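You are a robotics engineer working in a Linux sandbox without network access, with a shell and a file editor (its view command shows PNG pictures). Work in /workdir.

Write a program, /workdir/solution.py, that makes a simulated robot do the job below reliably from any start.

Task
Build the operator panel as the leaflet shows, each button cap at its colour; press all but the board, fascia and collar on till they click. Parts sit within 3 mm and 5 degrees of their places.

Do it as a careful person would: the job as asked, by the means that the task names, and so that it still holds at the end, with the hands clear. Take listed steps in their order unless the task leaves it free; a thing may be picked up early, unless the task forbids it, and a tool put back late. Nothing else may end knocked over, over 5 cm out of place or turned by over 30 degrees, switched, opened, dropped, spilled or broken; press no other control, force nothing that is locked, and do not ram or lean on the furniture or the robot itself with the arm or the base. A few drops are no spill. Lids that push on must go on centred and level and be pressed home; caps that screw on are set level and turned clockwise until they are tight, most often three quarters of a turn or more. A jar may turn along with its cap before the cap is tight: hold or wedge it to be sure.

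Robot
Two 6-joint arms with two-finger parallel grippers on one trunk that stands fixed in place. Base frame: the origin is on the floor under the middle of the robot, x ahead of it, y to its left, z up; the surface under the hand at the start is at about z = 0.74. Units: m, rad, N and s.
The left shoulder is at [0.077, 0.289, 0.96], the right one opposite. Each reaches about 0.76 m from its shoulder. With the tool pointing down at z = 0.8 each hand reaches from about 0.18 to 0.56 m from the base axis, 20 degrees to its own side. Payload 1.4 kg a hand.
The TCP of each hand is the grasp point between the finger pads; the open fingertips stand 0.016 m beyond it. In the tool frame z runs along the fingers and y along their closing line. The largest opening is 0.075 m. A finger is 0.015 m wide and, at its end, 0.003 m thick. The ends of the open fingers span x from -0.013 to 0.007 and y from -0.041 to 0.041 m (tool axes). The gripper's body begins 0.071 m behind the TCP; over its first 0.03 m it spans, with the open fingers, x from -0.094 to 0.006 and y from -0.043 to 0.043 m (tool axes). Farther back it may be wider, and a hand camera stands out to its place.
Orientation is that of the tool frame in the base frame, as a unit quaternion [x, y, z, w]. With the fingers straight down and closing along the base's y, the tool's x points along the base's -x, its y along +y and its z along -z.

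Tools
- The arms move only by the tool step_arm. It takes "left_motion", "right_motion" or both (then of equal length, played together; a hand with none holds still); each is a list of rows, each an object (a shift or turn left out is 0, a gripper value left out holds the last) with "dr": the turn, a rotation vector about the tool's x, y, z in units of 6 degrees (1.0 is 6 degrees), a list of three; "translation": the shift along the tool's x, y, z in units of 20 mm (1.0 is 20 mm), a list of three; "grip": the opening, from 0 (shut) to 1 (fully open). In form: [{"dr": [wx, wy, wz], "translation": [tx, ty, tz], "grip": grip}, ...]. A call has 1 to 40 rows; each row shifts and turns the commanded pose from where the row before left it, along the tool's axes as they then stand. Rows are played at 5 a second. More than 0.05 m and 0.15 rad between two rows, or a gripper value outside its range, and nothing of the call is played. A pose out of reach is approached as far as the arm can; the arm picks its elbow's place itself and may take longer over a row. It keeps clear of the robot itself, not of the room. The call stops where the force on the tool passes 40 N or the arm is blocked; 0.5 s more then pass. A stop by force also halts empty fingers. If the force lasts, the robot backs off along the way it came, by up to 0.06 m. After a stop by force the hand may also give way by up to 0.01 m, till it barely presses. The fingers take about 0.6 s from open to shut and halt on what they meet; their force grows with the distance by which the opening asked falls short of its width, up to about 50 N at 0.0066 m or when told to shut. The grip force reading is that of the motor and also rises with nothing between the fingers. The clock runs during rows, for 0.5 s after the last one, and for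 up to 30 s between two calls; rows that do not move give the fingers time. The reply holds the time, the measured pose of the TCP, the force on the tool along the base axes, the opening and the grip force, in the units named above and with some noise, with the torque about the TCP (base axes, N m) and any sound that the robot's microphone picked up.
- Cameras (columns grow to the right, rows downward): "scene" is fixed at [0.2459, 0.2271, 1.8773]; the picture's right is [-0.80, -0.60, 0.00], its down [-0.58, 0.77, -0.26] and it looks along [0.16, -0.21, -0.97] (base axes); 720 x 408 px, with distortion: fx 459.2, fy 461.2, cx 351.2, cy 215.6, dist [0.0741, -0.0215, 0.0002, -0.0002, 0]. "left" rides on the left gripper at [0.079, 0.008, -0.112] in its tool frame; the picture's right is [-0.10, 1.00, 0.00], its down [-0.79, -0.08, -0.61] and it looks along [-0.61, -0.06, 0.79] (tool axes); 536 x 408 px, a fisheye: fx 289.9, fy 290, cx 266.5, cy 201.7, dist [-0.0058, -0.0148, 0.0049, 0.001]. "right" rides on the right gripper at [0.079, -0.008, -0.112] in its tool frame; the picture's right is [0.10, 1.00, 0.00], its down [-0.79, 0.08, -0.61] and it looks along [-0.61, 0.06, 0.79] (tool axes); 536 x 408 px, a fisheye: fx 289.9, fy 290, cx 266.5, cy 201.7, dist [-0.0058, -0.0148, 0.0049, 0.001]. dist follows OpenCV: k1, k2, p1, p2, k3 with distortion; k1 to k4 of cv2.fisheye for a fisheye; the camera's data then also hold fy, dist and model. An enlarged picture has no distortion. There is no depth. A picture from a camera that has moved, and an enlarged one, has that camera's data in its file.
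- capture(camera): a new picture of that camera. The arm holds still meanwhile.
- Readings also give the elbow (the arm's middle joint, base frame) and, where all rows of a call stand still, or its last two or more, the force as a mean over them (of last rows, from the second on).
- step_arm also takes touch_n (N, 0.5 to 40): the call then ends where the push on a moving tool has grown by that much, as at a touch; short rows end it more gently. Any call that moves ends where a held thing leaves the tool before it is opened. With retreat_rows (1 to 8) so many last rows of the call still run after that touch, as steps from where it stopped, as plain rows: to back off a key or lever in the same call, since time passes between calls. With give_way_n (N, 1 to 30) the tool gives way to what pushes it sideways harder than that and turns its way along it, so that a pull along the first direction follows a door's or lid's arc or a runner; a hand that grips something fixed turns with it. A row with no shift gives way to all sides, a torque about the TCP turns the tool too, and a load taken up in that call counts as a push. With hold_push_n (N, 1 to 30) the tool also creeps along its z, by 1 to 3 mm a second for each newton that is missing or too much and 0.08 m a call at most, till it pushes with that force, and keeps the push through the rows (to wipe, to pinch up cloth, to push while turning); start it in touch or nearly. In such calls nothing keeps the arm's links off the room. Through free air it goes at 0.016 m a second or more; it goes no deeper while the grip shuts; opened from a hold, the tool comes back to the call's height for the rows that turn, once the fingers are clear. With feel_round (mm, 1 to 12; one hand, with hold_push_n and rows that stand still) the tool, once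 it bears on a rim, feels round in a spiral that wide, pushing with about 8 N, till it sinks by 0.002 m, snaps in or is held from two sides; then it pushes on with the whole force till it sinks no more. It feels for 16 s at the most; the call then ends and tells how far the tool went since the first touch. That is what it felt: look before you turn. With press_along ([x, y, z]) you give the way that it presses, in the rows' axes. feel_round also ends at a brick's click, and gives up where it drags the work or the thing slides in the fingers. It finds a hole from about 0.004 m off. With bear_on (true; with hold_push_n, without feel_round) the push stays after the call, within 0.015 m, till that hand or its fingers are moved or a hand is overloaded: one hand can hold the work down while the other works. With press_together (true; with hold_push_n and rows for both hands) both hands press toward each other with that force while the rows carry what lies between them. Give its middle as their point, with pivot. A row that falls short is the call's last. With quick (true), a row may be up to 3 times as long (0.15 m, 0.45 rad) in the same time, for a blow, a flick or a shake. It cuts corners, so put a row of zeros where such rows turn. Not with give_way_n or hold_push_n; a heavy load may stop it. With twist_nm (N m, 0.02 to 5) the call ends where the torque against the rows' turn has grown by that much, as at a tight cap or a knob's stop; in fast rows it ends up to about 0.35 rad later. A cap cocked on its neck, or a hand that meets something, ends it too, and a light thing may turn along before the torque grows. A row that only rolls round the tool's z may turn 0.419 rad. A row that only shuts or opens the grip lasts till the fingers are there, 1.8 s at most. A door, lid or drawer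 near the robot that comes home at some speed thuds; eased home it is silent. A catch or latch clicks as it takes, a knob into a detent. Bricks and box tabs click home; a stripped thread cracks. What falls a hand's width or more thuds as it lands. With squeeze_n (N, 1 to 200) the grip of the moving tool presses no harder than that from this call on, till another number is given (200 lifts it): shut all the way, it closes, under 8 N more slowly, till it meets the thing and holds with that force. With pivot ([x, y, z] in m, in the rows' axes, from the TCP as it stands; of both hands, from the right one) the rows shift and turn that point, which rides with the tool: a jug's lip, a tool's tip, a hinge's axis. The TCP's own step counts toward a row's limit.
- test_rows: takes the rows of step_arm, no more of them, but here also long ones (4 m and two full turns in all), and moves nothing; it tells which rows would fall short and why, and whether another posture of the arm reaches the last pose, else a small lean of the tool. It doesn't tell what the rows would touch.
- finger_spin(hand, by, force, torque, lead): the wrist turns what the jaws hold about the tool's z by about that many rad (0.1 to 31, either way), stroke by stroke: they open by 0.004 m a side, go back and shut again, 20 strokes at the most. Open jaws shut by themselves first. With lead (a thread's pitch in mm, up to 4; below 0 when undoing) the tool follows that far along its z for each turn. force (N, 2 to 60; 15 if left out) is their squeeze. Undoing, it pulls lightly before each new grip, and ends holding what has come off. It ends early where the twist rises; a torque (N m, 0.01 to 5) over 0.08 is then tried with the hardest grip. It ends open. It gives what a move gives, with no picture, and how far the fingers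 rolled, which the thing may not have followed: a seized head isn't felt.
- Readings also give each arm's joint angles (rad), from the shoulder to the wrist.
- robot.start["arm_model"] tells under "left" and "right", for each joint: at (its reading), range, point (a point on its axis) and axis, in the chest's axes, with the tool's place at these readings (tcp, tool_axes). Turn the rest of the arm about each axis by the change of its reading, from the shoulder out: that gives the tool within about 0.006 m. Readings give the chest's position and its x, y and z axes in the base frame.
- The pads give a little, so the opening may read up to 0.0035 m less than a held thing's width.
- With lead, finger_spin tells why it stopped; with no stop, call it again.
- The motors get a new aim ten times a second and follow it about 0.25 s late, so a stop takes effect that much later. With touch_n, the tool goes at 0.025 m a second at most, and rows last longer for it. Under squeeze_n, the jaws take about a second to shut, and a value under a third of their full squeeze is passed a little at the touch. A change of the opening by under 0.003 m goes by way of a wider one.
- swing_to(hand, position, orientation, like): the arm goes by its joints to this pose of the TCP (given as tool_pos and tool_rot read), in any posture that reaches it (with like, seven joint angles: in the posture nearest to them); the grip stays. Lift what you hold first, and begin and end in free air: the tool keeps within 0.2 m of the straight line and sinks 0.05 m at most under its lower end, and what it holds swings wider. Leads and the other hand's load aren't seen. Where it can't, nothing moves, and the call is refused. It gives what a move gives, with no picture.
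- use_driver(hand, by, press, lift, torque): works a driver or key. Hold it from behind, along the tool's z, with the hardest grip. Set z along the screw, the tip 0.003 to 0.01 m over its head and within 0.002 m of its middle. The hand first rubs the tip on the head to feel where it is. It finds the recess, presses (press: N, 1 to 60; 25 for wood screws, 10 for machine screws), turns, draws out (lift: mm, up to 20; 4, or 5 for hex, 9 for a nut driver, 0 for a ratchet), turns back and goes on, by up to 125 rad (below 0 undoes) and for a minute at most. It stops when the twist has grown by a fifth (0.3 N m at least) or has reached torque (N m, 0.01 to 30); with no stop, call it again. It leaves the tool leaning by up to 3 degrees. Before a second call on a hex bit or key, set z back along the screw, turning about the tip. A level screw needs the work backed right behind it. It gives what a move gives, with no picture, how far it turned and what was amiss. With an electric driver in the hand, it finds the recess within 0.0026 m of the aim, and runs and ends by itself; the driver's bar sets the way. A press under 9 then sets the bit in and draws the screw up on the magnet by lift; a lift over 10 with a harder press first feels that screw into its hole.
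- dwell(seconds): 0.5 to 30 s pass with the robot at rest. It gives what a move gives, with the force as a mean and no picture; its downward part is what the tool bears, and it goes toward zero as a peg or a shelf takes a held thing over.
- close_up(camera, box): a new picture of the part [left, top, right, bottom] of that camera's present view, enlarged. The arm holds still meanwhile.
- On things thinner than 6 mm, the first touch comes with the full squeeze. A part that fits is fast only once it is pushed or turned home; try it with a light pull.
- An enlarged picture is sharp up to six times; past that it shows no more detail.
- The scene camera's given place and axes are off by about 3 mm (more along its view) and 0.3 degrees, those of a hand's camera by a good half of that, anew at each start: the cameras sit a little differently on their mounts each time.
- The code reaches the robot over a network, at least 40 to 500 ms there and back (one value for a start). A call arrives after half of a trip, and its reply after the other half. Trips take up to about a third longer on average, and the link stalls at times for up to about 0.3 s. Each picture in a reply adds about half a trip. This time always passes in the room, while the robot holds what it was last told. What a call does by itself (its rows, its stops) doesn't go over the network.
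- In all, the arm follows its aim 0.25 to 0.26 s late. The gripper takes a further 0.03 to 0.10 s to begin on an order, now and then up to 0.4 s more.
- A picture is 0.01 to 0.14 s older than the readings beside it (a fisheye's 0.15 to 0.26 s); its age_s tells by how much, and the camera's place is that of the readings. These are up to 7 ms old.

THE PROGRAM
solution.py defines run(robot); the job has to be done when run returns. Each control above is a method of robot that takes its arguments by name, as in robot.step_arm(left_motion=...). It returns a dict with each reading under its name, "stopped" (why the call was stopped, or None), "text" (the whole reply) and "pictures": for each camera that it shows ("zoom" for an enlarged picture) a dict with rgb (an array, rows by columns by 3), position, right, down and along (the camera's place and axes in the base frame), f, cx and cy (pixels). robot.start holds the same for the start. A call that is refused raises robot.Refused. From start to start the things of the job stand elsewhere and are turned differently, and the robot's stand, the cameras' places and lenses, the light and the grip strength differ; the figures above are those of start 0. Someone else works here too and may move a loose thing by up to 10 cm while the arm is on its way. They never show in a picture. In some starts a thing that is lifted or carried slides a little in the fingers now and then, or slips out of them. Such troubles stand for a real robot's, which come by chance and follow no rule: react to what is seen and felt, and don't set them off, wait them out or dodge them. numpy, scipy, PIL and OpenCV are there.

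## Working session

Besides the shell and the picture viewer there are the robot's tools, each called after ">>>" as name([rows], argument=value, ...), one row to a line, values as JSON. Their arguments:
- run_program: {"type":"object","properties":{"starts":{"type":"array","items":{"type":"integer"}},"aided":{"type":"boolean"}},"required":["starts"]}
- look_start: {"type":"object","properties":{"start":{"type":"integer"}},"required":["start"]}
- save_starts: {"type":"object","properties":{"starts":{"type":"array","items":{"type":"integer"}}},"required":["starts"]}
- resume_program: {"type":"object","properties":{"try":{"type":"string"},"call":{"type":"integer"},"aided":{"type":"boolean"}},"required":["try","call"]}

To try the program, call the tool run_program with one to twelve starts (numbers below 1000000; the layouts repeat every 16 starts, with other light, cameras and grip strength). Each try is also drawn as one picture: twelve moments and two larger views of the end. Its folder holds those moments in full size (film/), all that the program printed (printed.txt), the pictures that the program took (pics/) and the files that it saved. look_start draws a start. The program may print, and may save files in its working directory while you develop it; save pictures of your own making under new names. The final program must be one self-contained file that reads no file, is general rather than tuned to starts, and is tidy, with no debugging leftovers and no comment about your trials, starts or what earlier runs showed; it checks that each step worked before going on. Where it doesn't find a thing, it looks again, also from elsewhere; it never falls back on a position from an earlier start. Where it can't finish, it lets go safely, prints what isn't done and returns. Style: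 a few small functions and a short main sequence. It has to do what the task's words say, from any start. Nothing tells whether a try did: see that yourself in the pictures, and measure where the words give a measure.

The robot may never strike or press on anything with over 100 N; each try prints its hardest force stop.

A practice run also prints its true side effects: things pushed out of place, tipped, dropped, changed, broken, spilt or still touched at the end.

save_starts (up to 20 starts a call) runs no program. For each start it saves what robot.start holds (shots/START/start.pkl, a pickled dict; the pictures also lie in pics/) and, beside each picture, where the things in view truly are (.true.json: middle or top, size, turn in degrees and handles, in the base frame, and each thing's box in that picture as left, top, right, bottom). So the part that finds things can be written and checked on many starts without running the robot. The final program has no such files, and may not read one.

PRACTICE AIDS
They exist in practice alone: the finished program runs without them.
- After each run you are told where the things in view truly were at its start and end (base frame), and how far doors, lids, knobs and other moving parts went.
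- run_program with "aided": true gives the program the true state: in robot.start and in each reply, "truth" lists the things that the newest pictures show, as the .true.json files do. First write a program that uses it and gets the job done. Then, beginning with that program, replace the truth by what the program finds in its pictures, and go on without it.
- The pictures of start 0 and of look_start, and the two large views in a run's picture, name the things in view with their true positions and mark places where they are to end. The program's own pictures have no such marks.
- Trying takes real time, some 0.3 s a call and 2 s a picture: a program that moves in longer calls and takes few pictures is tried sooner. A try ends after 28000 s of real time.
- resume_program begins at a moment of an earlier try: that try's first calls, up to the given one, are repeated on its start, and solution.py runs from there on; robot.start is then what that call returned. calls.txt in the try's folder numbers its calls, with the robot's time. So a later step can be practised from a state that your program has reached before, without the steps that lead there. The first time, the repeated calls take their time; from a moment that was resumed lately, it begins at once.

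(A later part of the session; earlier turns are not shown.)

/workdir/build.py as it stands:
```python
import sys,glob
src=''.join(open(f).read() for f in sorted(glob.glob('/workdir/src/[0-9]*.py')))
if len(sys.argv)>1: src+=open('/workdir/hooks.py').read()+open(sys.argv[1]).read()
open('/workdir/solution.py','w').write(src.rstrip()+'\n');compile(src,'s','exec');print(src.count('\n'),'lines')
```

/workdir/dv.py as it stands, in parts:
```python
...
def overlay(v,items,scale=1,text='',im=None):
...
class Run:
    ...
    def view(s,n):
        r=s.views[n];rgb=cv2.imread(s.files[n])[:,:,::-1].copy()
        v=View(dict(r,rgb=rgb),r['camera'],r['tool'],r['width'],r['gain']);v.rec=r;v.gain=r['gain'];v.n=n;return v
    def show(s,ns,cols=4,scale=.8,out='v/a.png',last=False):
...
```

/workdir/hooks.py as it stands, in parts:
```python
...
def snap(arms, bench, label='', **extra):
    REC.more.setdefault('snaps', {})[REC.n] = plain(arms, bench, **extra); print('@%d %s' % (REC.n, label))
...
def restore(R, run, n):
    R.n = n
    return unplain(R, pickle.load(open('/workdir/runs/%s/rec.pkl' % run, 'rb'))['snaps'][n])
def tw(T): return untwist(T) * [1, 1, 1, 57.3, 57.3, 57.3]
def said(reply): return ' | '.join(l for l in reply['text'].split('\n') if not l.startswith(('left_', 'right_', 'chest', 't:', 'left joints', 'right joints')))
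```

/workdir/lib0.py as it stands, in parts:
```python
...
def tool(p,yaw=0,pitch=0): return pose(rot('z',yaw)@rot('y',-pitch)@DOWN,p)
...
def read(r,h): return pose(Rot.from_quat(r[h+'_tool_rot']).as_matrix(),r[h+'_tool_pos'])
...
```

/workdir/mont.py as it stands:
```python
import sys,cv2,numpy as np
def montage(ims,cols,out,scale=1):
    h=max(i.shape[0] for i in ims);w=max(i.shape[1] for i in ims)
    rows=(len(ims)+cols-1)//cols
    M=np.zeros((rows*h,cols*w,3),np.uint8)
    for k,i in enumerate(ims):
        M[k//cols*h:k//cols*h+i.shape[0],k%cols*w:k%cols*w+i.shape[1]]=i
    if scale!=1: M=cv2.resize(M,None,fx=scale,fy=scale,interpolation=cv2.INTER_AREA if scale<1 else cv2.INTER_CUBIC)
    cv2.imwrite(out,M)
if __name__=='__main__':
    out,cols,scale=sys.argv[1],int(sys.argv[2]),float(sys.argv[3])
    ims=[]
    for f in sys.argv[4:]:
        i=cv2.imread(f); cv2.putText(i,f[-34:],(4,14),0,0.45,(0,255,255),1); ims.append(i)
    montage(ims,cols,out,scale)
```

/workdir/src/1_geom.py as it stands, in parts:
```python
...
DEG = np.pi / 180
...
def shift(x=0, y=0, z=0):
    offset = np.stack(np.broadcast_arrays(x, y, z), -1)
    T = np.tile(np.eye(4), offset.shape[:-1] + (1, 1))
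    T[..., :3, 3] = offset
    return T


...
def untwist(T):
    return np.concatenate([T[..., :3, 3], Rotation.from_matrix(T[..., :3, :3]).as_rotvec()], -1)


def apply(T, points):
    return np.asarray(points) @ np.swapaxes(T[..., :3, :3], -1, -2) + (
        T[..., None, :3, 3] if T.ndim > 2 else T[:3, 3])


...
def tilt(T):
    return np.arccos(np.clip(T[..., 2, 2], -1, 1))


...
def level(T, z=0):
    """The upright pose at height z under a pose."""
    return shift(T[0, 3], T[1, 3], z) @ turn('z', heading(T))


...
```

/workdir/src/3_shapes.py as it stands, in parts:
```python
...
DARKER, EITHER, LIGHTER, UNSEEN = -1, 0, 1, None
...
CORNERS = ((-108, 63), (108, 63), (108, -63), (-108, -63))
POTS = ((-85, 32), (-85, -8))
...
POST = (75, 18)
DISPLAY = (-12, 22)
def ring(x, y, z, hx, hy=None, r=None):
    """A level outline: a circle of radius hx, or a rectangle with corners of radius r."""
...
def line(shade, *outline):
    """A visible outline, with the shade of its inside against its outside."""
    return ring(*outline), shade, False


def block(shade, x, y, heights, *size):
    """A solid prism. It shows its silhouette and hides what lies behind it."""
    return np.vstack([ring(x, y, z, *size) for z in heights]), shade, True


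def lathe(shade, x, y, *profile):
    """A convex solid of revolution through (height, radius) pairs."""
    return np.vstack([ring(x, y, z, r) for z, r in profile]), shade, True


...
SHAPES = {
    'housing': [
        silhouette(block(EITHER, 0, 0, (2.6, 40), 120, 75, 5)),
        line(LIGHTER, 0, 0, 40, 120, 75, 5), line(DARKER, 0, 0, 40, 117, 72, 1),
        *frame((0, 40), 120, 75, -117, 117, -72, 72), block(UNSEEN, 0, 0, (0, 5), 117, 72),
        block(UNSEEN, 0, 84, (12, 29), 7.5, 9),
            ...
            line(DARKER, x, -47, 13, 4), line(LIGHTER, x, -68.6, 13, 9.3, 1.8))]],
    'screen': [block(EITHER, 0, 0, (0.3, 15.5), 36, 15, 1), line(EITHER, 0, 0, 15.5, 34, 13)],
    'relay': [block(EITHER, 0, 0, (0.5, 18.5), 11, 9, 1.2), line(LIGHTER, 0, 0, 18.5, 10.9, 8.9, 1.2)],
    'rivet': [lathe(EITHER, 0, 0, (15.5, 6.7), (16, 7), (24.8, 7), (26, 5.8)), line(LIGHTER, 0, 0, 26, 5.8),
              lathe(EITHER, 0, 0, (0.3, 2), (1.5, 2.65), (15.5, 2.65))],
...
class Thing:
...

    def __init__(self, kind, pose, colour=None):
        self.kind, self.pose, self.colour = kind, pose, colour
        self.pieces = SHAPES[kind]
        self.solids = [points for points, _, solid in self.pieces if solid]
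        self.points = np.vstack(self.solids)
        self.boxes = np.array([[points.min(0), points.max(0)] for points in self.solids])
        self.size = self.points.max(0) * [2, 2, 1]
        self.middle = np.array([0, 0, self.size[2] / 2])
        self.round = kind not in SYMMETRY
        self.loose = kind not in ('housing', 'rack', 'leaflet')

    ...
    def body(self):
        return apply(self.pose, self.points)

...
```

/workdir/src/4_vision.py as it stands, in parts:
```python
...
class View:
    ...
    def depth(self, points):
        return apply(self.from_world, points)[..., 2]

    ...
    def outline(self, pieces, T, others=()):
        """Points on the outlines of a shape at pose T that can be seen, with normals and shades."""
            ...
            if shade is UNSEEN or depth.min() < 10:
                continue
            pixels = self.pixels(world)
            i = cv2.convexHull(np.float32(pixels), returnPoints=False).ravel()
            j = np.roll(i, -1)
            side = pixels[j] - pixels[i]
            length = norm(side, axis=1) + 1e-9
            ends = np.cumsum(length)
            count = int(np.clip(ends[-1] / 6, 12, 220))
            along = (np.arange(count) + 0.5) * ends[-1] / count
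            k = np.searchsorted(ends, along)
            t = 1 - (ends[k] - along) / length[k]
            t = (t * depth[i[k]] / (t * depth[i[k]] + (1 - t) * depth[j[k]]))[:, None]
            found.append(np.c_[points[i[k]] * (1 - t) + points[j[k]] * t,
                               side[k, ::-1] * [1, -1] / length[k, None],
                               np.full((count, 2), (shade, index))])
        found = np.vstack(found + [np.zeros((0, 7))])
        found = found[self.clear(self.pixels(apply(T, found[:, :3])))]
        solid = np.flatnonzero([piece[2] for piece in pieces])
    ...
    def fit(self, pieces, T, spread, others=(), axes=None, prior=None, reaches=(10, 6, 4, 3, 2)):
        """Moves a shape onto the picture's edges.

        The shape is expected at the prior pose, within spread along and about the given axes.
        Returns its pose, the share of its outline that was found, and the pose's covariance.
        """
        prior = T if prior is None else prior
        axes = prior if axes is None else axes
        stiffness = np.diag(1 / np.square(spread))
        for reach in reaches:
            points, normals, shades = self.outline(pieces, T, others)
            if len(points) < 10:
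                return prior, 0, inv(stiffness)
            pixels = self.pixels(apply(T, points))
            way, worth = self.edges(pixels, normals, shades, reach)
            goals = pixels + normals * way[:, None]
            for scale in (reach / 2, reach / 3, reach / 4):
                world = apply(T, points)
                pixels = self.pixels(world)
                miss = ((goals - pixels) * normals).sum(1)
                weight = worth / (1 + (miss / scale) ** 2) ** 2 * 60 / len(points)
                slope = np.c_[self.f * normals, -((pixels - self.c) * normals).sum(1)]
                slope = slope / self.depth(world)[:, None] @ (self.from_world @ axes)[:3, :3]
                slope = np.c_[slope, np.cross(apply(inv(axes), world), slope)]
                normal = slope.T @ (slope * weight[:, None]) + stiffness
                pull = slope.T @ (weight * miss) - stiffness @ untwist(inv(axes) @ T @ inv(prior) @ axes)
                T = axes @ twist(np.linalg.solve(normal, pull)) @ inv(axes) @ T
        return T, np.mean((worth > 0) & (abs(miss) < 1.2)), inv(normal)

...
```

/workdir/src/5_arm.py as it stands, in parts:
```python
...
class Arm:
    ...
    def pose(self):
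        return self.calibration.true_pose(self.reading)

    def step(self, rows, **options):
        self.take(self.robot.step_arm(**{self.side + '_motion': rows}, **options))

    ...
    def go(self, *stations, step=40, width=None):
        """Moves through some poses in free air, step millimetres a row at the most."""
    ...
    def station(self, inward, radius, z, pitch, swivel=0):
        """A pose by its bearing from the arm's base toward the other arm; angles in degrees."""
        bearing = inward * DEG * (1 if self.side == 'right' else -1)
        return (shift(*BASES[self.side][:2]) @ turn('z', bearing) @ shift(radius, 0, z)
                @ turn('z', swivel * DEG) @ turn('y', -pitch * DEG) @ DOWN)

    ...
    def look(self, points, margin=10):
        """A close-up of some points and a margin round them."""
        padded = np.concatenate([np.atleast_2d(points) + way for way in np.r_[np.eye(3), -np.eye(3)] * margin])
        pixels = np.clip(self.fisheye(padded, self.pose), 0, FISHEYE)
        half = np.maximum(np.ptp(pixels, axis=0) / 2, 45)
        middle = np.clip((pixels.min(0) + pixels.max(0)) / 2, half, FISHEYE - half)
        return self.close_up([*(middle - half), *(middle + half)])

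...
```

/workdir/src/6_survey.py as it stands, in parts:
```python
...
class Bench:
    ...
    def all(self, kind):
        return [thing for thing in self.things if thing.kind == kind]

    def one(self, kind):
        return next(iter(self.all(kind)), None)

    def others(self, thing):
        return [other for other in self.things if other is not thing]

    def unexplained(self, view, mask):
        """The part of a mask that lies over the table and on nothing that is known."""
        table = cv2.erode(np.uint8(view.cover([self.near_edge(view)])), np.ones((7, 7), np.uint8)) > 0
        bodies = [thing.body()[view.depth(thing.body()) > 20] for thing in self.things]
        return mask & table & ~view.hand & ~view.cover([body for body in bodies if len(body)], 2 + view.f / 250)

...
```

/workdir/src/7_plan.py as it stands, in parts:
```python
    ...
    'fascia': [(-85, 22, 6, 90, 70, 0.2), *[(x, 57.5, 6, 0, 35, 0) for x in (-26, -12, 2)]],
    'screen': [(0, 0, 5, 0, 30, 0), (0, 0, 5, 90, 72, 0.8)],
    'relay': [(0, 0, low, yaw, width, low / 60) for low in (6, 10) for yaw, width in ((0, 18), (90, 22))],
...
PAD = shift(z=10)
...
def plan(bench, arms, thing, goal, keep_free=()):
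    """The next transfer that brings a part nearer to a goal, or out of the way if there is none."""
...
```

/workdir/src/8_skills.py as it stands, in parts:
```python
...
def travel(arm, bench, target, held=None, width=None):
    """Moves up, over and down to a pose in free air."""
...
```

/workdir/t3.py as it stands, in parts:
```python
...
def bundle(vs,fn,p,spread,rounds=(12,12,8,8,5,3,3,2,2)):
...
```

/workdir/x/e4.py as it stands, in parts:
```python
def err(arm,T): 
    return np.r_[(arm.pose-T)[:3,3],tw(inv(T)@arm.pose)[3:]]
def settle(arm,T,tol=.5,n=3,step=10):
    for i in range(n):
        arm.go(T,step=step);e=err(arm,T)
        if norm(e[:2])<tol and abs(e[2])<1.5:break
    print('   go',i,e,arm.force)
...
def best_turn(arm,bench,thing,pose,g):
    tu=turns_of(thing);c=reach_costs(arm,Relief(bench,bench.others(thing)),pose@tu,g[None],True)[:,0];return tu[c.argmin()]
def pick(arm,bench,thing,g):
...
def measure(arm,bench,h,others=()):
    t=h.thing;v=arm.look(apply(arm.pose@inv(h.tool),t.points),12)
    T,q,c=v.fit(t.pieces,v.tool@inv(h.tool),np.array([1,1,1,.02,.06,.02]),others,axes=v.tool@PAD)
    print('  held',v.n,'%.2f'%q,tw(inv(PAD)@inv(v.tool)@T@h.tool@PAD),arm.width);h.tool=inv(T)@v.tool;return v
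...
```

View /workdir/v/a.png

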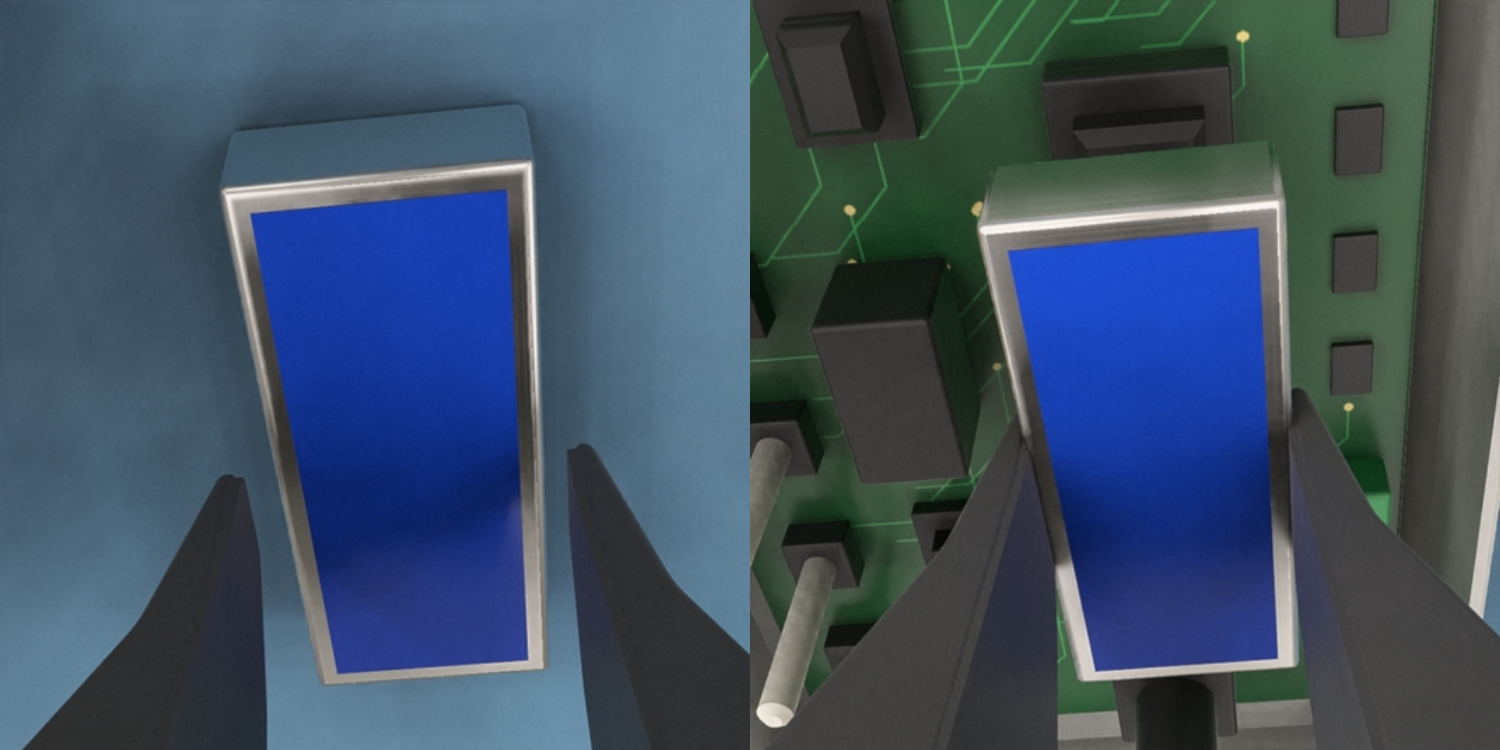

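```bash
cd /workdir && sed -n 1,32p t2.py | cut -c1-200
```

```text
from dv import *
def shapes(kind,p):
    g=type('g',(),p)
    if kind=='cap': return [lathe(EITHER,0,0,(0,9),(g.h-g.c,9),(g.h,9-g.c2)),line(LIGHTER,0,0,g.h,9-g.c2)]
    if kind=='knob': return [lathe(EITHER,0,0,(0,g.r),(g.h-g.c,g.r),(g.h,g.r-g.c2)),line(EITHER,0,0,g.h,g.r-g.c2)]
    if kind=='rivet': return [lathe(EITHER,0,0,(g.z,7-g.c0),(g.z+g.c0,7),(26-g.c,7),(26,7-g.c)),line(LIGHTER,0,0,26,7-g.c),lathe(DARKER,0,0,(0,g.t),(g.tz,g.r),(g.z,g.r))]
    if kind=='mushroom': return [lathe(EITHER,0,0,(g.z,g.r),(g.z2,g.r),(g.h,g.r2)),line(LIGHTER,0,0,g.h,g.r2),block(EITHER,0,0,(0,g.z),g.s)]
    if kind=='collar': return [block(EITHER,0,0,(0,g.h),22),line(LIGHTER,0,0,g.h,22-g.c),line(DARKER,0,0,g.h,g.r)]
    if kind=='relay': return [block(EITHER,0,0,(0,g.h),11,g.b,g.r),line(LIGHTER,0,0,g.h,11-g.c,g.b-g.c,g.r)]
    if kind=='screen': return [block(EITHER,0,0,(0,g.h),36,g.b,g.r),line(EITHER,0,0,g.h,g.a2,g.b2)]
    if kind=='window': return [block(EITHER,0,0,(g.z,15),44,g.b,g.r),line(LIGHTER,0,0,15,44-g.c,g.b-g.c,g.r),line(DARKER,0,0,15,g.a2,g.b2)]
    if kind=='rack': return [block(EITHER,0,0,(0,g.h),g.a,g.b,g.r),line(LIGHTER,0,0,g.h,g.a-.3,g.b-.3,g.r),*[line(DARKER,x*g.p,0,g.h,g.hr) for x in(-1.5,-.5,.5,1.5)]]
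P=dict(cap=dict(h=16,c=1.5,c2=1.5),knob=dict(r=11,h=19,c=1.5,c2=1.5),rivet=dict(z=13,c0=1,c=1.5,t=1.8,tz=2,r=2.6),mushroom=dict(z=12,r=19,z2=21,h=25,r2=17,s=12),collar=dict(h=9,c=.3,r=8.8),relay=dict(
for k in P: SHAPES[k]=shapes(k,P[k])
def classify(v):
    T,L,W=v.rec['spot'];c=v.pixels(T[:3,3]+[0,0,10]);m=v.colours
    bs=blobs(~m['bench']&~v.hand,200)
    if not bs: return
    b=min(bs,key=lambda b:norm(b.mean(0)-c));idx=tuple(b.astype(int).T[::-1])
    col=max(m,key=lambda k:m[k][idx].sum());T,L,W=rectangle(v,b,12)
    kinds={'red':['mushroom'],'orange':['cap','relay'],'yellow':['cap','collar'],'green':['cap'],'blue':['cap','screen']}.get(col,['cap','knob','rivet','window','rack','screen'])
    best=(0,)
    for k in kinds:
        th=Thing(k,T)
        if not .45<th.size[0]/L<1.3: continue
        G=T@turn('z',np.arange(0,180,6 if k=='relay' else 180)*DEG) if th.round or k=='relay' else T@turn('z',np.arange(-12,13,3)*DEG)
        U=v.search(th.pieces,G,12);U,q,cov=v.fit(th.pieces,U,RESTING*[1,1,.4,1,1,1])
        if q>best[0]:best=(q,k,U)
    return best
if __name__=='__main__':
    V={k:[] for k in P}
    for s in (3,7,13):
```

```bash
cd /workdir && sed -n 1,30p t3.py | cut -c1-220
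```

```text
from dv import *
from scipy.optimize import minimize
def bundle(vs,fn,p,spread,rounds=(12,12,8,8,5,3,3,2,2)):
    keys=list(p);K=np.diag(1/np.square(spread))
    for reach in rounds:
        c=fn(p);Hs=np.eye(len(keys))*.02;bs=np.zeros(len(keys))
        V0=np.vstack([x[0] for x in c]);dV=np.stack([(np.vstack([x[0] for x in fn(dict(p,**{a:p[a]+.001}))])-V0)/.001 for a in keys],-1)
        for v in vs:
            v.T,v.q,_=v.fit(c,v.T,spread,prior=v.prior(v.T),reaches=(reach,reach))
            Pn,n,sh=v.outline(c,v.T)
            if len(Pn)<10: continue
            uv=v.pixels(apply(v.T,Pn));way,w=v.edges(uv,n,sh,reach);w=w/(1+(way/(reach/2.5))**2)**2*60/len(w);D=[]
            for pt in Pn:
                u=V0-pt;nu=norm(u,axis=1)+1e-9;cs=(u@u.T)/nu/nu[:,None]+1e-7*(nu+nu[:,None]);i,j=np.unravel_index(cs.argmin(),cs.shape);t=nu[i]/(nu[i]+nu[j]);D.append(dV[i]*(1-t)+dV[j]*t)
            g=np.c_[v.f*n,-((uv-v.c)*n).sum(1)]/v.depth(apply(v.T,Pn))[:,None]@(v.from_world@v.T)[:3,:3]
            J=np.c_[g,np.cross(Pn,g)];G=np.einsum('ni,nik->nk',g,np.array(D));JW=J.T*w
            N=inv(JW@J+K);C=(G.T*w)@J;e=untwist(inv(v.prior(v.T))@v.T)
            Hs+=(G.T*w)@G-C@N@C.T;bs+=(G.T*w)@way-C@N@(JW@way-K@e)
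        d=np.linalg.solve(Hs,bs);p={a:p[a]+x for a,x in zip(keys,d)}
    print({a:round(float(x),2) for a,x in p.items()},'q',np.array([v.q for v in vs]));return p
if __name__=='__main__':
    R=[Run(f'010_start{s}') for s in(3,7,13)];ims=[]
    def rack(p):
        g=type('g',(),p);return [block(EITHER,0,0,(0,g.h),g.a,g.b,3),line(LIGHTER,0,0,g.h,g.a,g.b,3),*[line(DARKER,x*g.p,0,g.h,g.hr) for x in(-1.5,-.5,.5,1.5)]]
    p=dict(h=18,a=92,b=13,p=46,hr=3.4);vs=[]
    for r in R:
        for n,rec in r.views.items():
            if 'spot' in rec and 170<rec['spot'][1]:
                v=r.view(n);v.prior=level;v.T,q,_=v.locate(rack(p),rec['spot'][0],RESTING,20)
                if q>.4: vs.append(v);print(untwist(inv(r.d['housing'])@v.T).round(2),end='')
```

```bash
cd /workdir && cat > t13.py <<'E'
from t3 import *
r=Run('013_start1');ims=[]
def views(r,kind,ns):
    vs=[]
    for n in ns:
        v=r.view(n);T=[f for f in r.fits if f['n']==n and f['kind']==kind][-1]['T'];v.T=T;v.prior=lambda _,T=T:T;vs.append(v)
    return vs
def scr(p):
    g=type('g',(),p);return [(np.vstack([ring(0,0,z,g.a-c,g.b-c,1.2) for z,c in((.5,0),(14.7,0),(15.2,.5))]),EITHER,True),line(EITHER,0,0,g.h,g.a2,g.b2)]
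vs=views(r,'screen',[128,132,136,138,140,145,156])
p=bundle(vs,scr,dict(a=36,b=16,h=15.3,a2=33,b2=13),np.array([2,2,.5,.01,.01,.03]),(12,12,8,8,5,3,3,2,2))
for v in vs: print(untwist(inv(v.prior(0))@v.T))
ims+=[overlay(v,[(scr(p),v.T)]) for v in vs[1:5:1]]
def rel(p):
    g=type('g',(),p);return [(np.vstack([ring(0,0,z,g.a-c,g.b-c,g.r) for z,c in((.5,0),(g.h-g.c,0),(g.h,g.c))]),EITHER,True),line(LIGHTER,0,0,g.h,g.a-g.c2,g.b-g.c2,1.1)]
vs=views(r,'relay',[168,172,179,181,210,214,219,221,223])
p=bundle(vs,rel,dict(a=11,b=9,h=18.6,r=1.3,c=.4,c2=.4),np.array([1,1,.4,.01,.01,.03]),(6,6,5,3,3,2,2))
ims+=[overlay(v,[(rel(p),v.T)]) for v in vs[1:5:1]]
montage(ims,4,'v/a.png',.7)
E
python t13.py
```

```text
{'a': 36.08, 'b': 15.77, 'h': 15.28, 'a2': 33.51, 'b2': 13.03} q [0.9  0.94 0.94 0.91 0.79 0.77 0.85]
[ 0.88 -0.01 -0.02 -0.    0.01 -0.  ]
[ 0.84  0.01  0.12 -0.    0.01 -0.01]
[ 0.95 -0.07  0.02 -0.    0.01  0.  ]
[ 1.1  -0.03 -0.1   0.    0.01 -0.  ]
[-0.11  0.05  0.42  0.   -0.01  0.  ]
[ 0.21  0.05  0.05 -0.   -0.02 -0.01]
[ 0.36  0.19 -0.12  0.   -0.02 -0.  ]
{'a': 10.99, 'b': 8.85, 'h': 18.82, 'r': 0.58, 'c': 0.12, 'c2': -0.01} q [0.93 0.87 0.7  0.76 0.9  0.73 0.73 0.73 0.7 ]
```

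```bash
cd /workdir && python - <<'E'
p='/workdir/src/3_shapes.py';s=open(p).read()
a=s.index("    'screen': [");b=s.index("    'rivet': [")
s=s[:a]+"""    'screen': [block(EITHER, 0, 0, (0.5, 15), 36, 15.8, 1.2), line(EITHER, 0, 0, 15.3, 33.5, 13)],
    'relay': [block(EITHER, 0, 0, (0.5, 18.8), 11, 8.9, 0.6), line(LIGHTER, 0, 0, 18.8, 11, 8.9, 1.1)],
"""+s[b:]
s=s.replace("""    def __init__(self, kind, pose, colour=None):
        self.kind, self.pose, self.colour = kind, pose, colour
        self.pieces = SHAPES[kind]""","""    def __init__(self, kind, pose, colour=None):
        self.kind, self.pose, self.colour = kind, pose, colour
        self.pieces = SHAPES[kind]""")
open(p,'w').write(s)
p='/workdir/src/4_vision.py';s=open(p).read()
s=s.replace("""        for reach in reaches:
            points, normals, shades = self.outline(pieces, T, others)
            if len(points) < 10:
                return prior, 0, inv(stiffness)
""","""        for reach in reaches:
            points, normals, shades = self.outline(pieces, T, others)
            if len(points) < 10:
                return prior, 0, inv(stiffness)
            zoom = max(self.f / np.median(self.depth(apply(T, points))) / 5, 1)
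            reach *= zoom
""")
s=s.replace("(abs(miss) < 1.2))","(abs(miss) < 1.2 * zoom))")
open(p,'w').write(s)
p='/workdir/src/7_plan.py';s=open(p).read()
s=s.replace("'screen': [(0, 0, 5, 0, 30, 0)","'screen': [(0, 0, 5, 0, 32, 0)")
open(p,'w').write(s)
p='/workdir/src/6_survey.py';s=open(p).read()
s=s.replace('''    def unexplained(self, view, mask):''','''    def panel(self):
        """The housing and the parts that are fitted to it."""
        return [thing for thing in self.things if not thing.loose and thing.kind not in ('rack', 'leaflet')]

    def unexplained(self, view, mask):''')
open(p,'w').write(s)
E
cat > x/e5.py <<'E'
exec(open('/workdir/x/e4.py').read().split('def probe')[0])
def panel_shift(v,bench,goal,others):
    H=bench.one('housing').pose
    pieces=[(apply(inv(H)@t.pose,p),s,so) for t in bench.panel() for p,s,so in t.pieces]
    T,q,_=v.fit(pieces,H,np.array([2,2,1.5,.004,.004,.006]),others,axes=shift(*goal[:3,3]));D=T@inv(H)
    print('  panel',v.n,'%.2f'%q,(D@goal-goal)[:3,3],tw(D)[3:]);return D
def probe(arms,bench,t,goal,hover,forces):
    st=plan(bench,arms,t,goal)
    if not st.final or st.blockers:
        print('NOT DIRECT',t,st.final,list(map(str,st.blockers)))
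        if not st.final: return
    a=st.arm;print('=====',t,a.side,'pitch %.0f'%(np.arccos(-st.grasp.tool[2,2])/DEG),st.grasp.width)
    for o in arms:
        if o is not a and norm((o.pose-o.station(-45,250,260,0))[:3,3])>30: travel(o,bench,o.station(-45,250,260,0))
    goal0=goal=goal@best_turn(a,bench,t,goal,st.grasp)
    h=pick(a,bench,t,st.grasp)
    travel(a,bench,shift(z=hover+20)@goal@h.tool,h);measure(a,bench,h,bench.others(t))
    t.pose=a.pose@inv(h.tool);v=a.look(apply(goal,t.points),45);goal=panel_shift(v,bench,goal,[t])@goal
    settle(a,shift(z=hover+8)@goal@h.tool,1,1);settle(a,shift(z=hover)@goal@h.tool)
    dn=a.pose[:3,:3].T@[0,0,-1]
    for f in forces:
        a.step([{'translation':list(dn*4/20)}]*30,touch_n=f);print('  press',f,err(a,goal@h.tool),a.force,said(a.reply)[:40])
        if 'heard' in a.reply['text']:break
    measure(a,bench,h,bench.others(t));print('  now',err(a,goal@h.tool))
    a.step([{'grip':st.grasp.opening/75},{},{},{}]);print('  open',err(a,goal@h.tool),a.force,said(a.reply))
    a.go(shift(z=40)@a.pose,step=10)
    v=a.look(apply(goal,t.points),45);t.pose=goal;D=panel_shift(v,bench,goal0,[t]);T,q,_=v.fit(t.pieces,D@goal0,np.array([.4,.4,5,.01,.01,.03]),bench.others(t));print('  seen',v.n,'%.2f'%q,tw(inv(D@goal0)@T))
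    t.loose=False;t.pose=inv(D)@T;snap(arms,bench,'%s in'%t)
def experiment(R):
    arms,bench,_=restore(R,'013_start1',250)
    b=bench.one('board').pose;f=b@shift(z=23)
    probe(arms,bench,bench.one('fascia'),f,31,[5,8])
    for t,p in zip(sorted(bench.all('rivet'),key=lambda t:-t.pose[1,3])[::3],CORNERS[3:1:-1]): probe(arms,bench,t,f@shift(*p,-2.5),20,[4,8,14,22])
    probe(arms,bench,bench.one('window'),f@shift(*DISPLAY,7),11,[4,8,14,22])
    probe(arms,bench,[t for t in bench.all('cap') if t.colour=='white'][0],b@shift(-14,-47,37.5),13,[4,8,14,22])
    probe(arms,bench,bench.one('collar'),f@shift(*POST,13),23,[4,8])
    probe(arms,bench,bench.one('mushroom'),f@shift(*POST,22),14,[4,8,14,22])
    for t,p in zip(bench.all('knob'),POTS): probe(arms,bench,t,b@shift(*p,37.5),13,[4,8,14,22])
E
python build.py x/e5.py
```

```text
1206 lines
```

>>> resume_program(try="013_start1", call=250)

```text
start 1: the program ran to its end; ended at 422 s after 43 calls; force stops 0; side effects: none; picture: runs/014_start1/film.png
truly, at the start (base frame, m): green circuit board middle [0.522, 0.46, 0.767], turned -92.0 degrees; black fascia middle [0.473, -0.214, 0.747], turned -89.0 degrees; yellow collar middle [0.246, -0.122, 0.744], turned 31.0 degrees; orange relay middle [0.422, 0.5, 0.749], turned -80.0 degrees; orange relay middle [0.558, 0.231, 0.749], turned -174.0 degrees; blue screen middle [0.363, 0.333, 0.747], turned -137.0 degrees; grey push rivet middle [0.209, 0.51, 0.753], turned 63.0 degrees; grey push rivet middle [0.305, 0.05, 0.753], turned -36.0 degrees; grey push rivet middle [0.295, 0.28, 0.753], turned 141.0 degrees; grey push rivet middle [0.22, -0.046, 0.753], turned 40.0 degrees; white glass window middle [0.234, 0.363, 0.747],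 turned 23.0 degrees; green button cap middle [0.345, -0.123, 0.748], turned -157.0 degrees; blue button cap middle [0.268, -0.301, 0.748], turned 11.0 degrees; white button cap middle [0.224, 0.011, 0.748], turned 4.0 degrees; orange button cap middle [0.304, -0.106, 0.748], turned 117.0 degrees; yellow button cap middle [0.347, -0.307, 0.748], turned 36.0 degrees
truly, at the end (base frame, m): green circuit board middle [0.415, 0.149, 0.779], turned -90.0 degrees; black fascia middle [0.415, 0.15, 0.781], turned -90.0 degrees; yellow collar middle [0.246, -0.122, 0.744], turned 31.0 degrees; orange relay middle [0.396, 0.106, 0.767], turned -90.0 degrees; orange relay middle [0.396, 0.198, 0.767], turned -90.0 degrees; blue screen middle [0.437, 0.161, 0.77], turned 90.0 degrees; grey push rivet middle [0.209, 0.51, 0.753], turned 63.0 degrees; grey push rivet middle [0.305, 0.05, 0.753], turned -36.0 degrees; grey push rivet middle [0.295, 0.28, 0.753], turned 141.0 degrees; grey push rivet middle [0.352, 0.042, 0.786], turned 66.0 degrees; white glass window middle [0.234, 0.363, 0.747], turned 23.0 degrees; green button cap middle [0.345, -0.123, 0.748], turned -157.0 degrees; blue button cap middle [0.268, -0.301, 0.748], turned 11.0 degrees; white button cap middle [0.224, 0.011, 0.748], turned 4.0 degrees; orange button cap middle [0.304, -0.106, 0.748], turned 117.0 degrees; yellow button cap middle [0.347, -0.307, 0.748], turned 36.0 degrees
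3 -0.02] 69.1
  panel 265 0.84 [ 0.11 -0.72  0.93] [-0.05 -0.01  0.1 ]
   go 0 [ 0.27 -0.74 -0.31  0.45  0.04 -0.17] [ 0.07 -0.19 -1.76]
   go 0 [ 0.32  0.01  0.42  0.28 -0.44  0.02] [-0.14  0.07 -1.89]
  press 5 [ 0.15  0.7   0.13 -0.01 -0.01  0.15] [ 1.2  0.  -0.8] stopped in row 9 (left hand): the force 
  press 8 [ 1.12  0.23 -1.35 -0.02 -0.16  0.14] [-0.9  0.5 -0.1] stopped in row 3 (left hand): the force 
  held 270 0.89 [ 0.04 -0.04 -0.08 -0.02  0.49  0.01] 69.1
  now [ 1.18  0.15 -0.88 -0.03  0.28  0.1 ]
  open [ 1.32 -0.4  -0.99  0.12  0.18 -0.04] [-0.5   0.02  0.27] 
  panel 273 0.89 [ 0.03 -0.85 -0.58] [-0.08 -0.34  0.03]
  seen 273 0.88 [-0.29  0.25  0.51 -0.62  0.16 -0.01]
@273 fascia in
NOT DIRECT rivet False ['window']
===== rivet left pitch 10 14.0
  relook 275 rivet 0.89 [ 2.7   0.63  0.29 -0.03  0.1   0.03]
   go 0 [ 0.03  0.1  -1.1   0.01 -0.1   0.2 ] [ 0.04 -0.5   0.46]
  relook 277 rivet 0.71 [ 0.34  0.65  0.22 -0.04 -0.01 -2.  ]
   go 1 [ 0.37 -0.04 -1.13  0.18  0.08  0.1 ] [ 0.19  0.52 -0.53]
  shut 12.200000000000001 52.1 [ 0.18 -0.15 -1.23  0.18  0.08  0.1 ] [0.02 0.17 0.4 ] 
  relook 281 rivet 0.62 [-0.91 -0.53  1.52  0.06  0.02 -0.68]
  held 283 0.58 [ 0.27  0.15 -0.35  0.24 -3.73 -0.05] 12.200000000000001
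  held 285 0.59 [ 0.02  0.   -0.03 -0.04  0.09 -0.03] 12.200000000000001
  panel 286 0.70 [ 1.63 -0.66 -1.07] [-0.02 -0.05  0.05]
   go 0 [-0.3   0.17  0.24  0.26  0.08 -0.04] [0.05 0.06 0.36]
   go 0 [-0.19 -0.13 -0.33  0.26  0.07 -0.04] [0.28 0.11 0.4 ]
  press 4 [-0.82  0.6   3.79  0.03  0.4  -0.06] [-0.5  0.8 -1.5] heard: snap | stopped in row 7 (left han
  held 290 0.70 [ 0.29  0.04 -0.59  0.14  4.26 -0.08] 12.5
  now [-0.58  0.39  4.27  0.16  4.64 -0.17]
  open [-0.79 -0.09  4.44  0.03  4.6   0.02] [ 0.16 -0.17  0.31] heard: pop
  panel 293 0.83 [ 1.37 -1.44 -0.67] [-0.03 -0.06  0.07]
  seen 293 0.80 [-0.39  0.    1.52 -0.03 -0.18  0.02]
@293 rivet in
Traceback (most recent call last):
  File "solution.py", line 1146, in run
    try: experiment(REC)
         ~~~~~~~~~~^^^^^
  File "solution.py", line 1202, in experiment
    probe(arms,bench,bench.one('window'),f@shift(*DISPLAY,7),11,[4,8,14,22])
    ~~~~~^^^^^^^^^^^^^^^^^^^^^^^^^^^^^^^^^^^^^^^^^^^^^^^^^^^^^^^^^^^^^^^^^^^
  File "solution.py", line 1176, in probe
    st=plan(bench,arms,t,goal)
  File "solution.py", line 1054, in plan
    raise Trouble(f'no way was found to move the {thing}')
<run_path>.Trouble: no way was found to move the window
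calls 293 real 96 wait 94
```

```bash
cd /workdir && grep -v "relook\|   go" runs/014_start1/printed.txt | cut -c1-140
```

```text
===== fascia left pitch 45 70.0
  shut 69.1 52.1 [ 0.49 -0.01 -0.03  0.05 -0.13  0.19] [ 0.03 -0.51  0.29] 
  held 262 0.83 [ 0.08 -0.01  0.07  0.02  0.06  0.01] 69.1
  held 264 0.82 [-0.03  0.03  0.06  0.03 -0.03 -0.02] 69.1
  panel 265 0.84 [ 0.11 -0.72  0.93] [-0.05 -0.01  0.1 ]
  press 5 [ 0.15  0.7   0.13 -0.01 -0.01  0.15] [ 1.2  0.  -0.8] stopped in row 9 (left hand): the force 
  press 8 [ 1.12  0.23 -1.35 -0.02 -0.16  0.14] [-0.9  0.5 -0.1] stopped in row 3 (left hand): the force 
  held 270 0.89 [ 0.04 -0.04 -0.08 -0.02  0.49  0.01] 69.1
  now [ 1.18  0.15 -0.88 -0.03  0.28  0.1 ]
  open [ 1.32 -0.4  -0.99  0.12  0.18 -0.04] [-0.5   0.02  0.27] 
  panel 273 0.89 [ 0.03 -0.85 -0.58] [-0.08 -0.34  0.03]
  seen 273 0.88 [-0.29  0.25  0.51 -0.62  0.16 -0.01]
@273 fascia in
NOT DIRECT rivet False ['window']
===== rivet left pitch 10 14.0
  shut 12.200000000000001 52.1 [ 0.18 -0.15 -1.23  0.18  0.08  0.1 ] [0.02 0.17 0.4 ] 
  held 283 0.58 [ 0.27  0.15 -0.35  0.24 -3.73 -0.05] 12.200000000000001
  held 285 0.59 [ 0.02  0.   -0.03 -0.04  0.09 -0.03] 12.200000000000001
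  panel 286 0.70 [ 1.63 -0.66 -1.07] [-0.02 -0.05  0.05]
  press 4 [-0.82  0.6   3.79  0.03  0.4  -0.06] [-0.5  0.8 -1.5] heard: snap | stopped in row 7 (left han
  held 290 0.70 [ 0.29  0.04 -0.59  0.14  4.26 -0.08] 12.5
  now [-0.58  0.39  4.27  0.16  4.64 -0.17]
  open [-0.79 -0.09  4.44  0.03  4.6   0.02] [ 0.16 -0.17  0.31] heard: pop
  panel 293 0.83 [ 1.37 -1.44 -0.67] [-0.03 -0.06  0.07]
  seen 293 0.80 [-0.39  0.    1.52 -0.03 -0.18  0.02]
@293 rivet in
Traceback (most recent call last):
  File "solution.py", line 1146, in run
    try: experiment(REC)
         ~~~~~~~~~~^^^^^
  File "solution.py", line 1202, in experiment
    probe(arms,bench,bench.one('window'),f@shift(*DISPLAY,7),11,[4,8,14,22])
    ~~~~~^^^^^^^^^^^^^^^^^^^^^^^^^^^^^^^^^^^^^^^^^^^^^^^^^^^^^^^^^^^^^^^^^^^
  File "solution.py", line 1176, in probe
    st=plan(bench,arms,t,goal)
  File "solution.py", line 1054, in plan
    raise Trouble(f'no way was found to move the {thing}')
<run_path>.Trouble: no way was found to move the window
calls 293 real 96 wait 94
```

```bash
cd /workdir && python - <<'E'
from dv import *
r=Run('014_start1');r.show([277,281,283,285,286,290,293,273],4,.72)
for n,name,k,rep in r.calls:
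    if n in(289,291): print(n,[l for l in rep['text'].split('\n') if not l.startswith(('right','chest'))])
E
```

```text
289 ['t: 417.0', 'left_tool_pos: [0.3485, 0.0402, 0.8061]', 'left_tool_rot: [0.354, 0.934, -0.037, 0.042]', 'left_wrist_force: [-0.5, 0.8, -1.5]', 'left_wrist_torque: [-0.16, -0.1, -0.01]', 'left_width: 0.0125', 'left_grasp_force: 52.0', 'left_joint angles: [0.716, 0.668, 0.0, 1.627, 0.74, 1.531, -0.007]', 'left_elbow: [0.199, 0.179, 1.1669]', "left joints allow a turn about the tool's z of: [2.094, -2.094]", 'heard: snap', "stopped in row 7 (left hand): the force on the tool changed by as much as was asked; the commanded pose now lies on the row's line, as far along as the tool got"]
291 ['t: 419.0', 'left_tool_pos: [0.3482, 0.0397, 0.8061]', 'left_tool_rot: [0.355, 0.933, -0.036, 0.043]', 'left_wrist_force: [0.6, 0.1, -1.0]', 'left_mean force: [0.16, -0.17, 0.31]', 'left_wrist_torque: [0.01, 0.01, -0.03]', 'left_width: 0.0214', 'left_grasp_force: 0.0', 'left_joint angles: [0.719, 0.668, 0.0, 1.627, 0.74, 1.534, -0.005]', 'left_elbow: [0.1979, 0.1789, 1.1669]', "left joints allow a turn about the tool's z of: [2.094, -2.094]", 'heard: pop']
```

View /workdir/v/a.png

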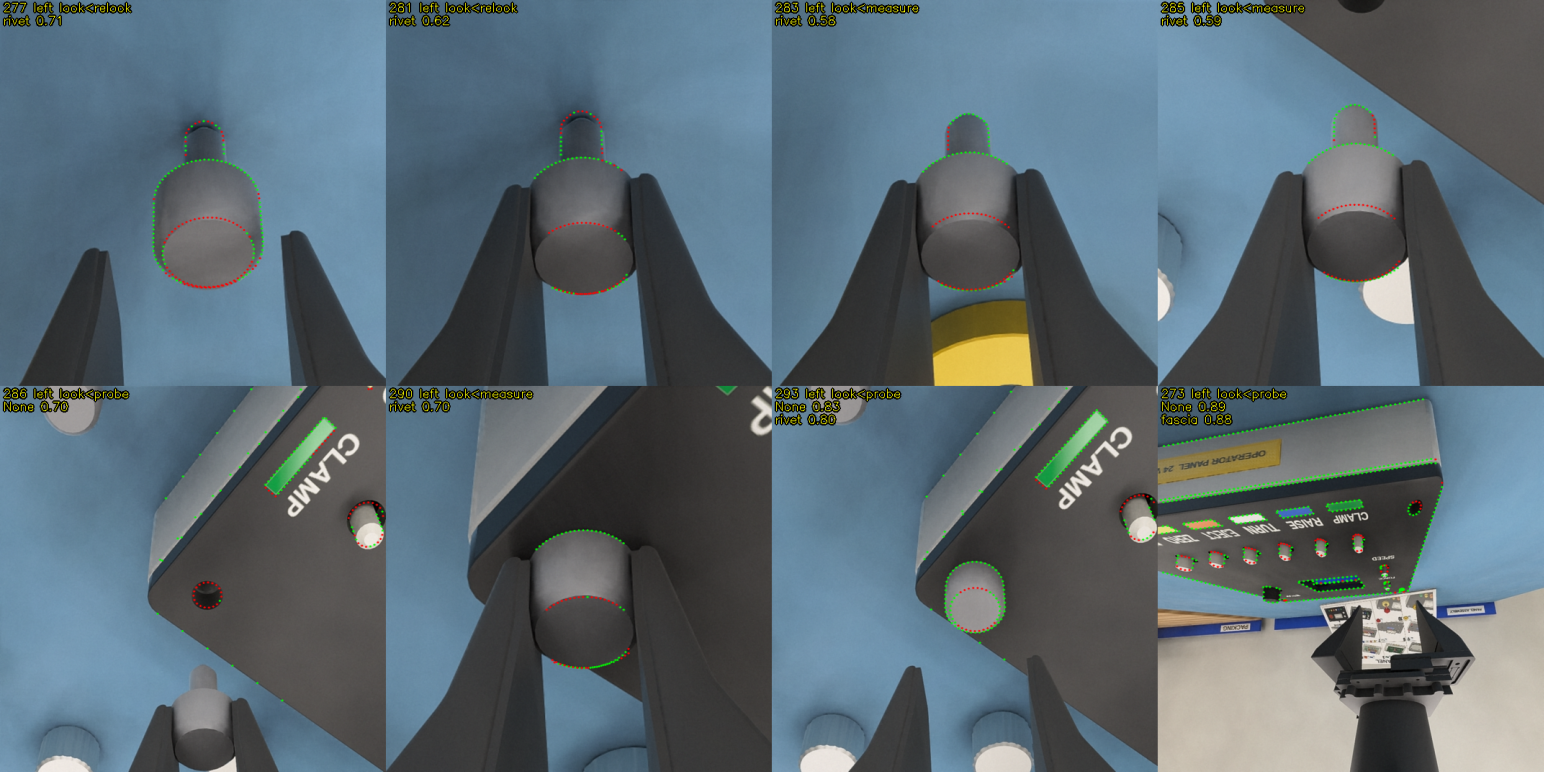

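```bash
cd /workdir && python - <<'E'
p='/workdir/src/4_vision.py';s=open(p).read()
s=s.replace("""            count = int(np.clip(ends[-1] / 6, 12, 220))
            along = (np.arange(count) + 0.5) * ends[-1] / count
""","""            count = int(np.clip(ends[-1] / 6, 12, 3000))
            along = (np.arange(count) + 0.5) * ends[-1] / count
""")
open(p,'w').write(s)
E
cat > t13.py <<'E'
from t3 import *
ims=[]
def views(r,kind,ns,z=True):
    vs=[]
    for n in ns:
        v=r.view(n);T=[f for f in r.fits if f['n']==n and f['kind']==kind][-1]['T'];v.T=T;v.prior=(lambda T:level(T)) if z else (lambda _,T=T:T);vs.append(v)
    return vs
def riv(p):
    g=type('g',(),p);return [lathe(EITHER,0,0,(g.z,7-.3),(g.z+.3,g.R),(26-g.c,g.R),(26,g.R-g.c2)),line(EITHER,0,0,26,g.R-g.c2),lathe(EITHER,0,0,(g.z0,g.t),(g.tz,g.r),(g.z,g.r))]
if __name__=='__main__':
  vs=views(Run('014_start1'),'rivet',[275,277,281])
  for name in('011_start1','011_start0'):
    r=Run(name)
    for v in views(r,'rivet',[f['n'] for f in r.fits if f['kind']=='rivet' and f['q']>.8]):
        v.prior=lambda T:level(T,-1.8);vs.append(v)
  p=bundle(vs,riv,dict(z=15,R=7,c=.8,c2=.6,z0=.6,t=1.5,tz=2,r=2.65),np.array([3,3,.3,.004,.004,.03]),(8,8,6,5,5,3,3,2,2))
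  print([round(v.T[2,3],1) for v in vs])
  ims+=[overlay(v,[(riv(p),v.T)]) for v in vs[:6]]
  for v in views(Run('014_start1'),'rivet',[283,285],False):
    T,q,_=v.fit(riv(p),v.T,np.array([2,1,2,.02,.06,.02]),axes=v.tool@PAD);print(q,untwist(inv(v.tool)@T),tilt(T)/DEG);ims.append(overlay(v,[(riv(p),T)]))
  montage(ims,4,'v/a.png',.7)
E
python t13.py
cat > x/e6.py <<'E'
exec(open('/workdir/x/e5.py').read().split('def probe(')[0])
def experiment(R):
    arms,bench,_=restore(R,'014_start1',293);a=arms[0]
    t=[t for t in bench.all('rivet') if not t.loose][0];up=a.pose
    dn=a.pose[:3,:3].T@[0,0,-1];P=shift(z=-44)@up
    top=apply(t.pose,[0,0,26]);T=shift(*(top-apply(up,[0,0,16])))@up
    a.go(shift(z=12)@T,width=0,step=10);settle(a,shift(z=5)@T)
    for f in (3,8,15):
        a.step([{'translation':list(dn*3/20)}]*30,touch_n=f);print('  press',f,err(a,T),a.force,said(a.reply)[:40])
    a.go(shift(z=15)@T,step=10);print(said(a.reply));a.go(shift(z=15)@T,step=10,width=21)
    settle(a,P);a.step([{'grip':0},{},{}]);print('shut',a.width,said(a.reply))
    for i in range(10):
        a.step([{'translation':list(-dn*1.5/20)}]*2+[{}]*2);print('  pull',err(a,P),a.force,said(a.reply))
        if 'heard' in a.reply['text']:break
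    a.step([{'translation':list(dn*3/20)}]*30,touch_n=10);print('  press',err(a,P),a.force,said(a.reply)[:40])
    a.step([{}]*5);print(err(a,P),a.force,said(a.reply))
    a.step([{'grip':21/75},{},{},{}]);print('  open',err(a,P),a.force,said(a.reply))
    a.go(up,step=10);print(said(a.reply))
    # is the housing loose?
    H=bench.one('housing');v=a.look(H.body());panel_shift(v,bench,H.pose,[])
    W=shift(*(apply(H.pose,[40,-75-22,22])-apply(up,[0,0,16])))@up
    a.go(shift(z=70)@W,W,width=0,step=15);fw=a.pose[:3,:3].T@H.pose[:3,1]
    a.step([{'translation':list(fw*3/20)}]*15,touch_n=10);print('  shove',err(a,W),a.force,said(a.reply)[:40])
    a.go(W,shift(z=70)@W,up,width=75,step=15);v=a.look(H.body());panel_shift(v,bench,H.pose,[])
E
python build.py x/e6.py
```

```text
{'z': 14.96, 'R': 7.01, 'c': 1.55, 'c2': 1.14, 'z0': 1.65, 't': 2.69, 'tz': 0.67, 'r': 2.7} q [0.97 0.9  0.88 1.   0.91 0.91 0.85 0.98 0.94 0.95 0.96]
[np.float64(0.1), np.float64(0.1), np.float64(0.2), np.float64(-1.8), np.float64(-1.8), np.float64(-1.8), np.float64(-1.8), np.float64(-1.8), np.float64(-1.8), np.float64(-1.8), np.float64(-1.8)]
0.7647058823529411 [ 2.25 -0.06 32.65  0.02 -3.03 -0.  ] 3.0653513266686336
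0.8317757009345794 [ 3.34  0.06 32.7   0.01 -2.97  0.  ] 2.9085491732708917
1192 lines
```

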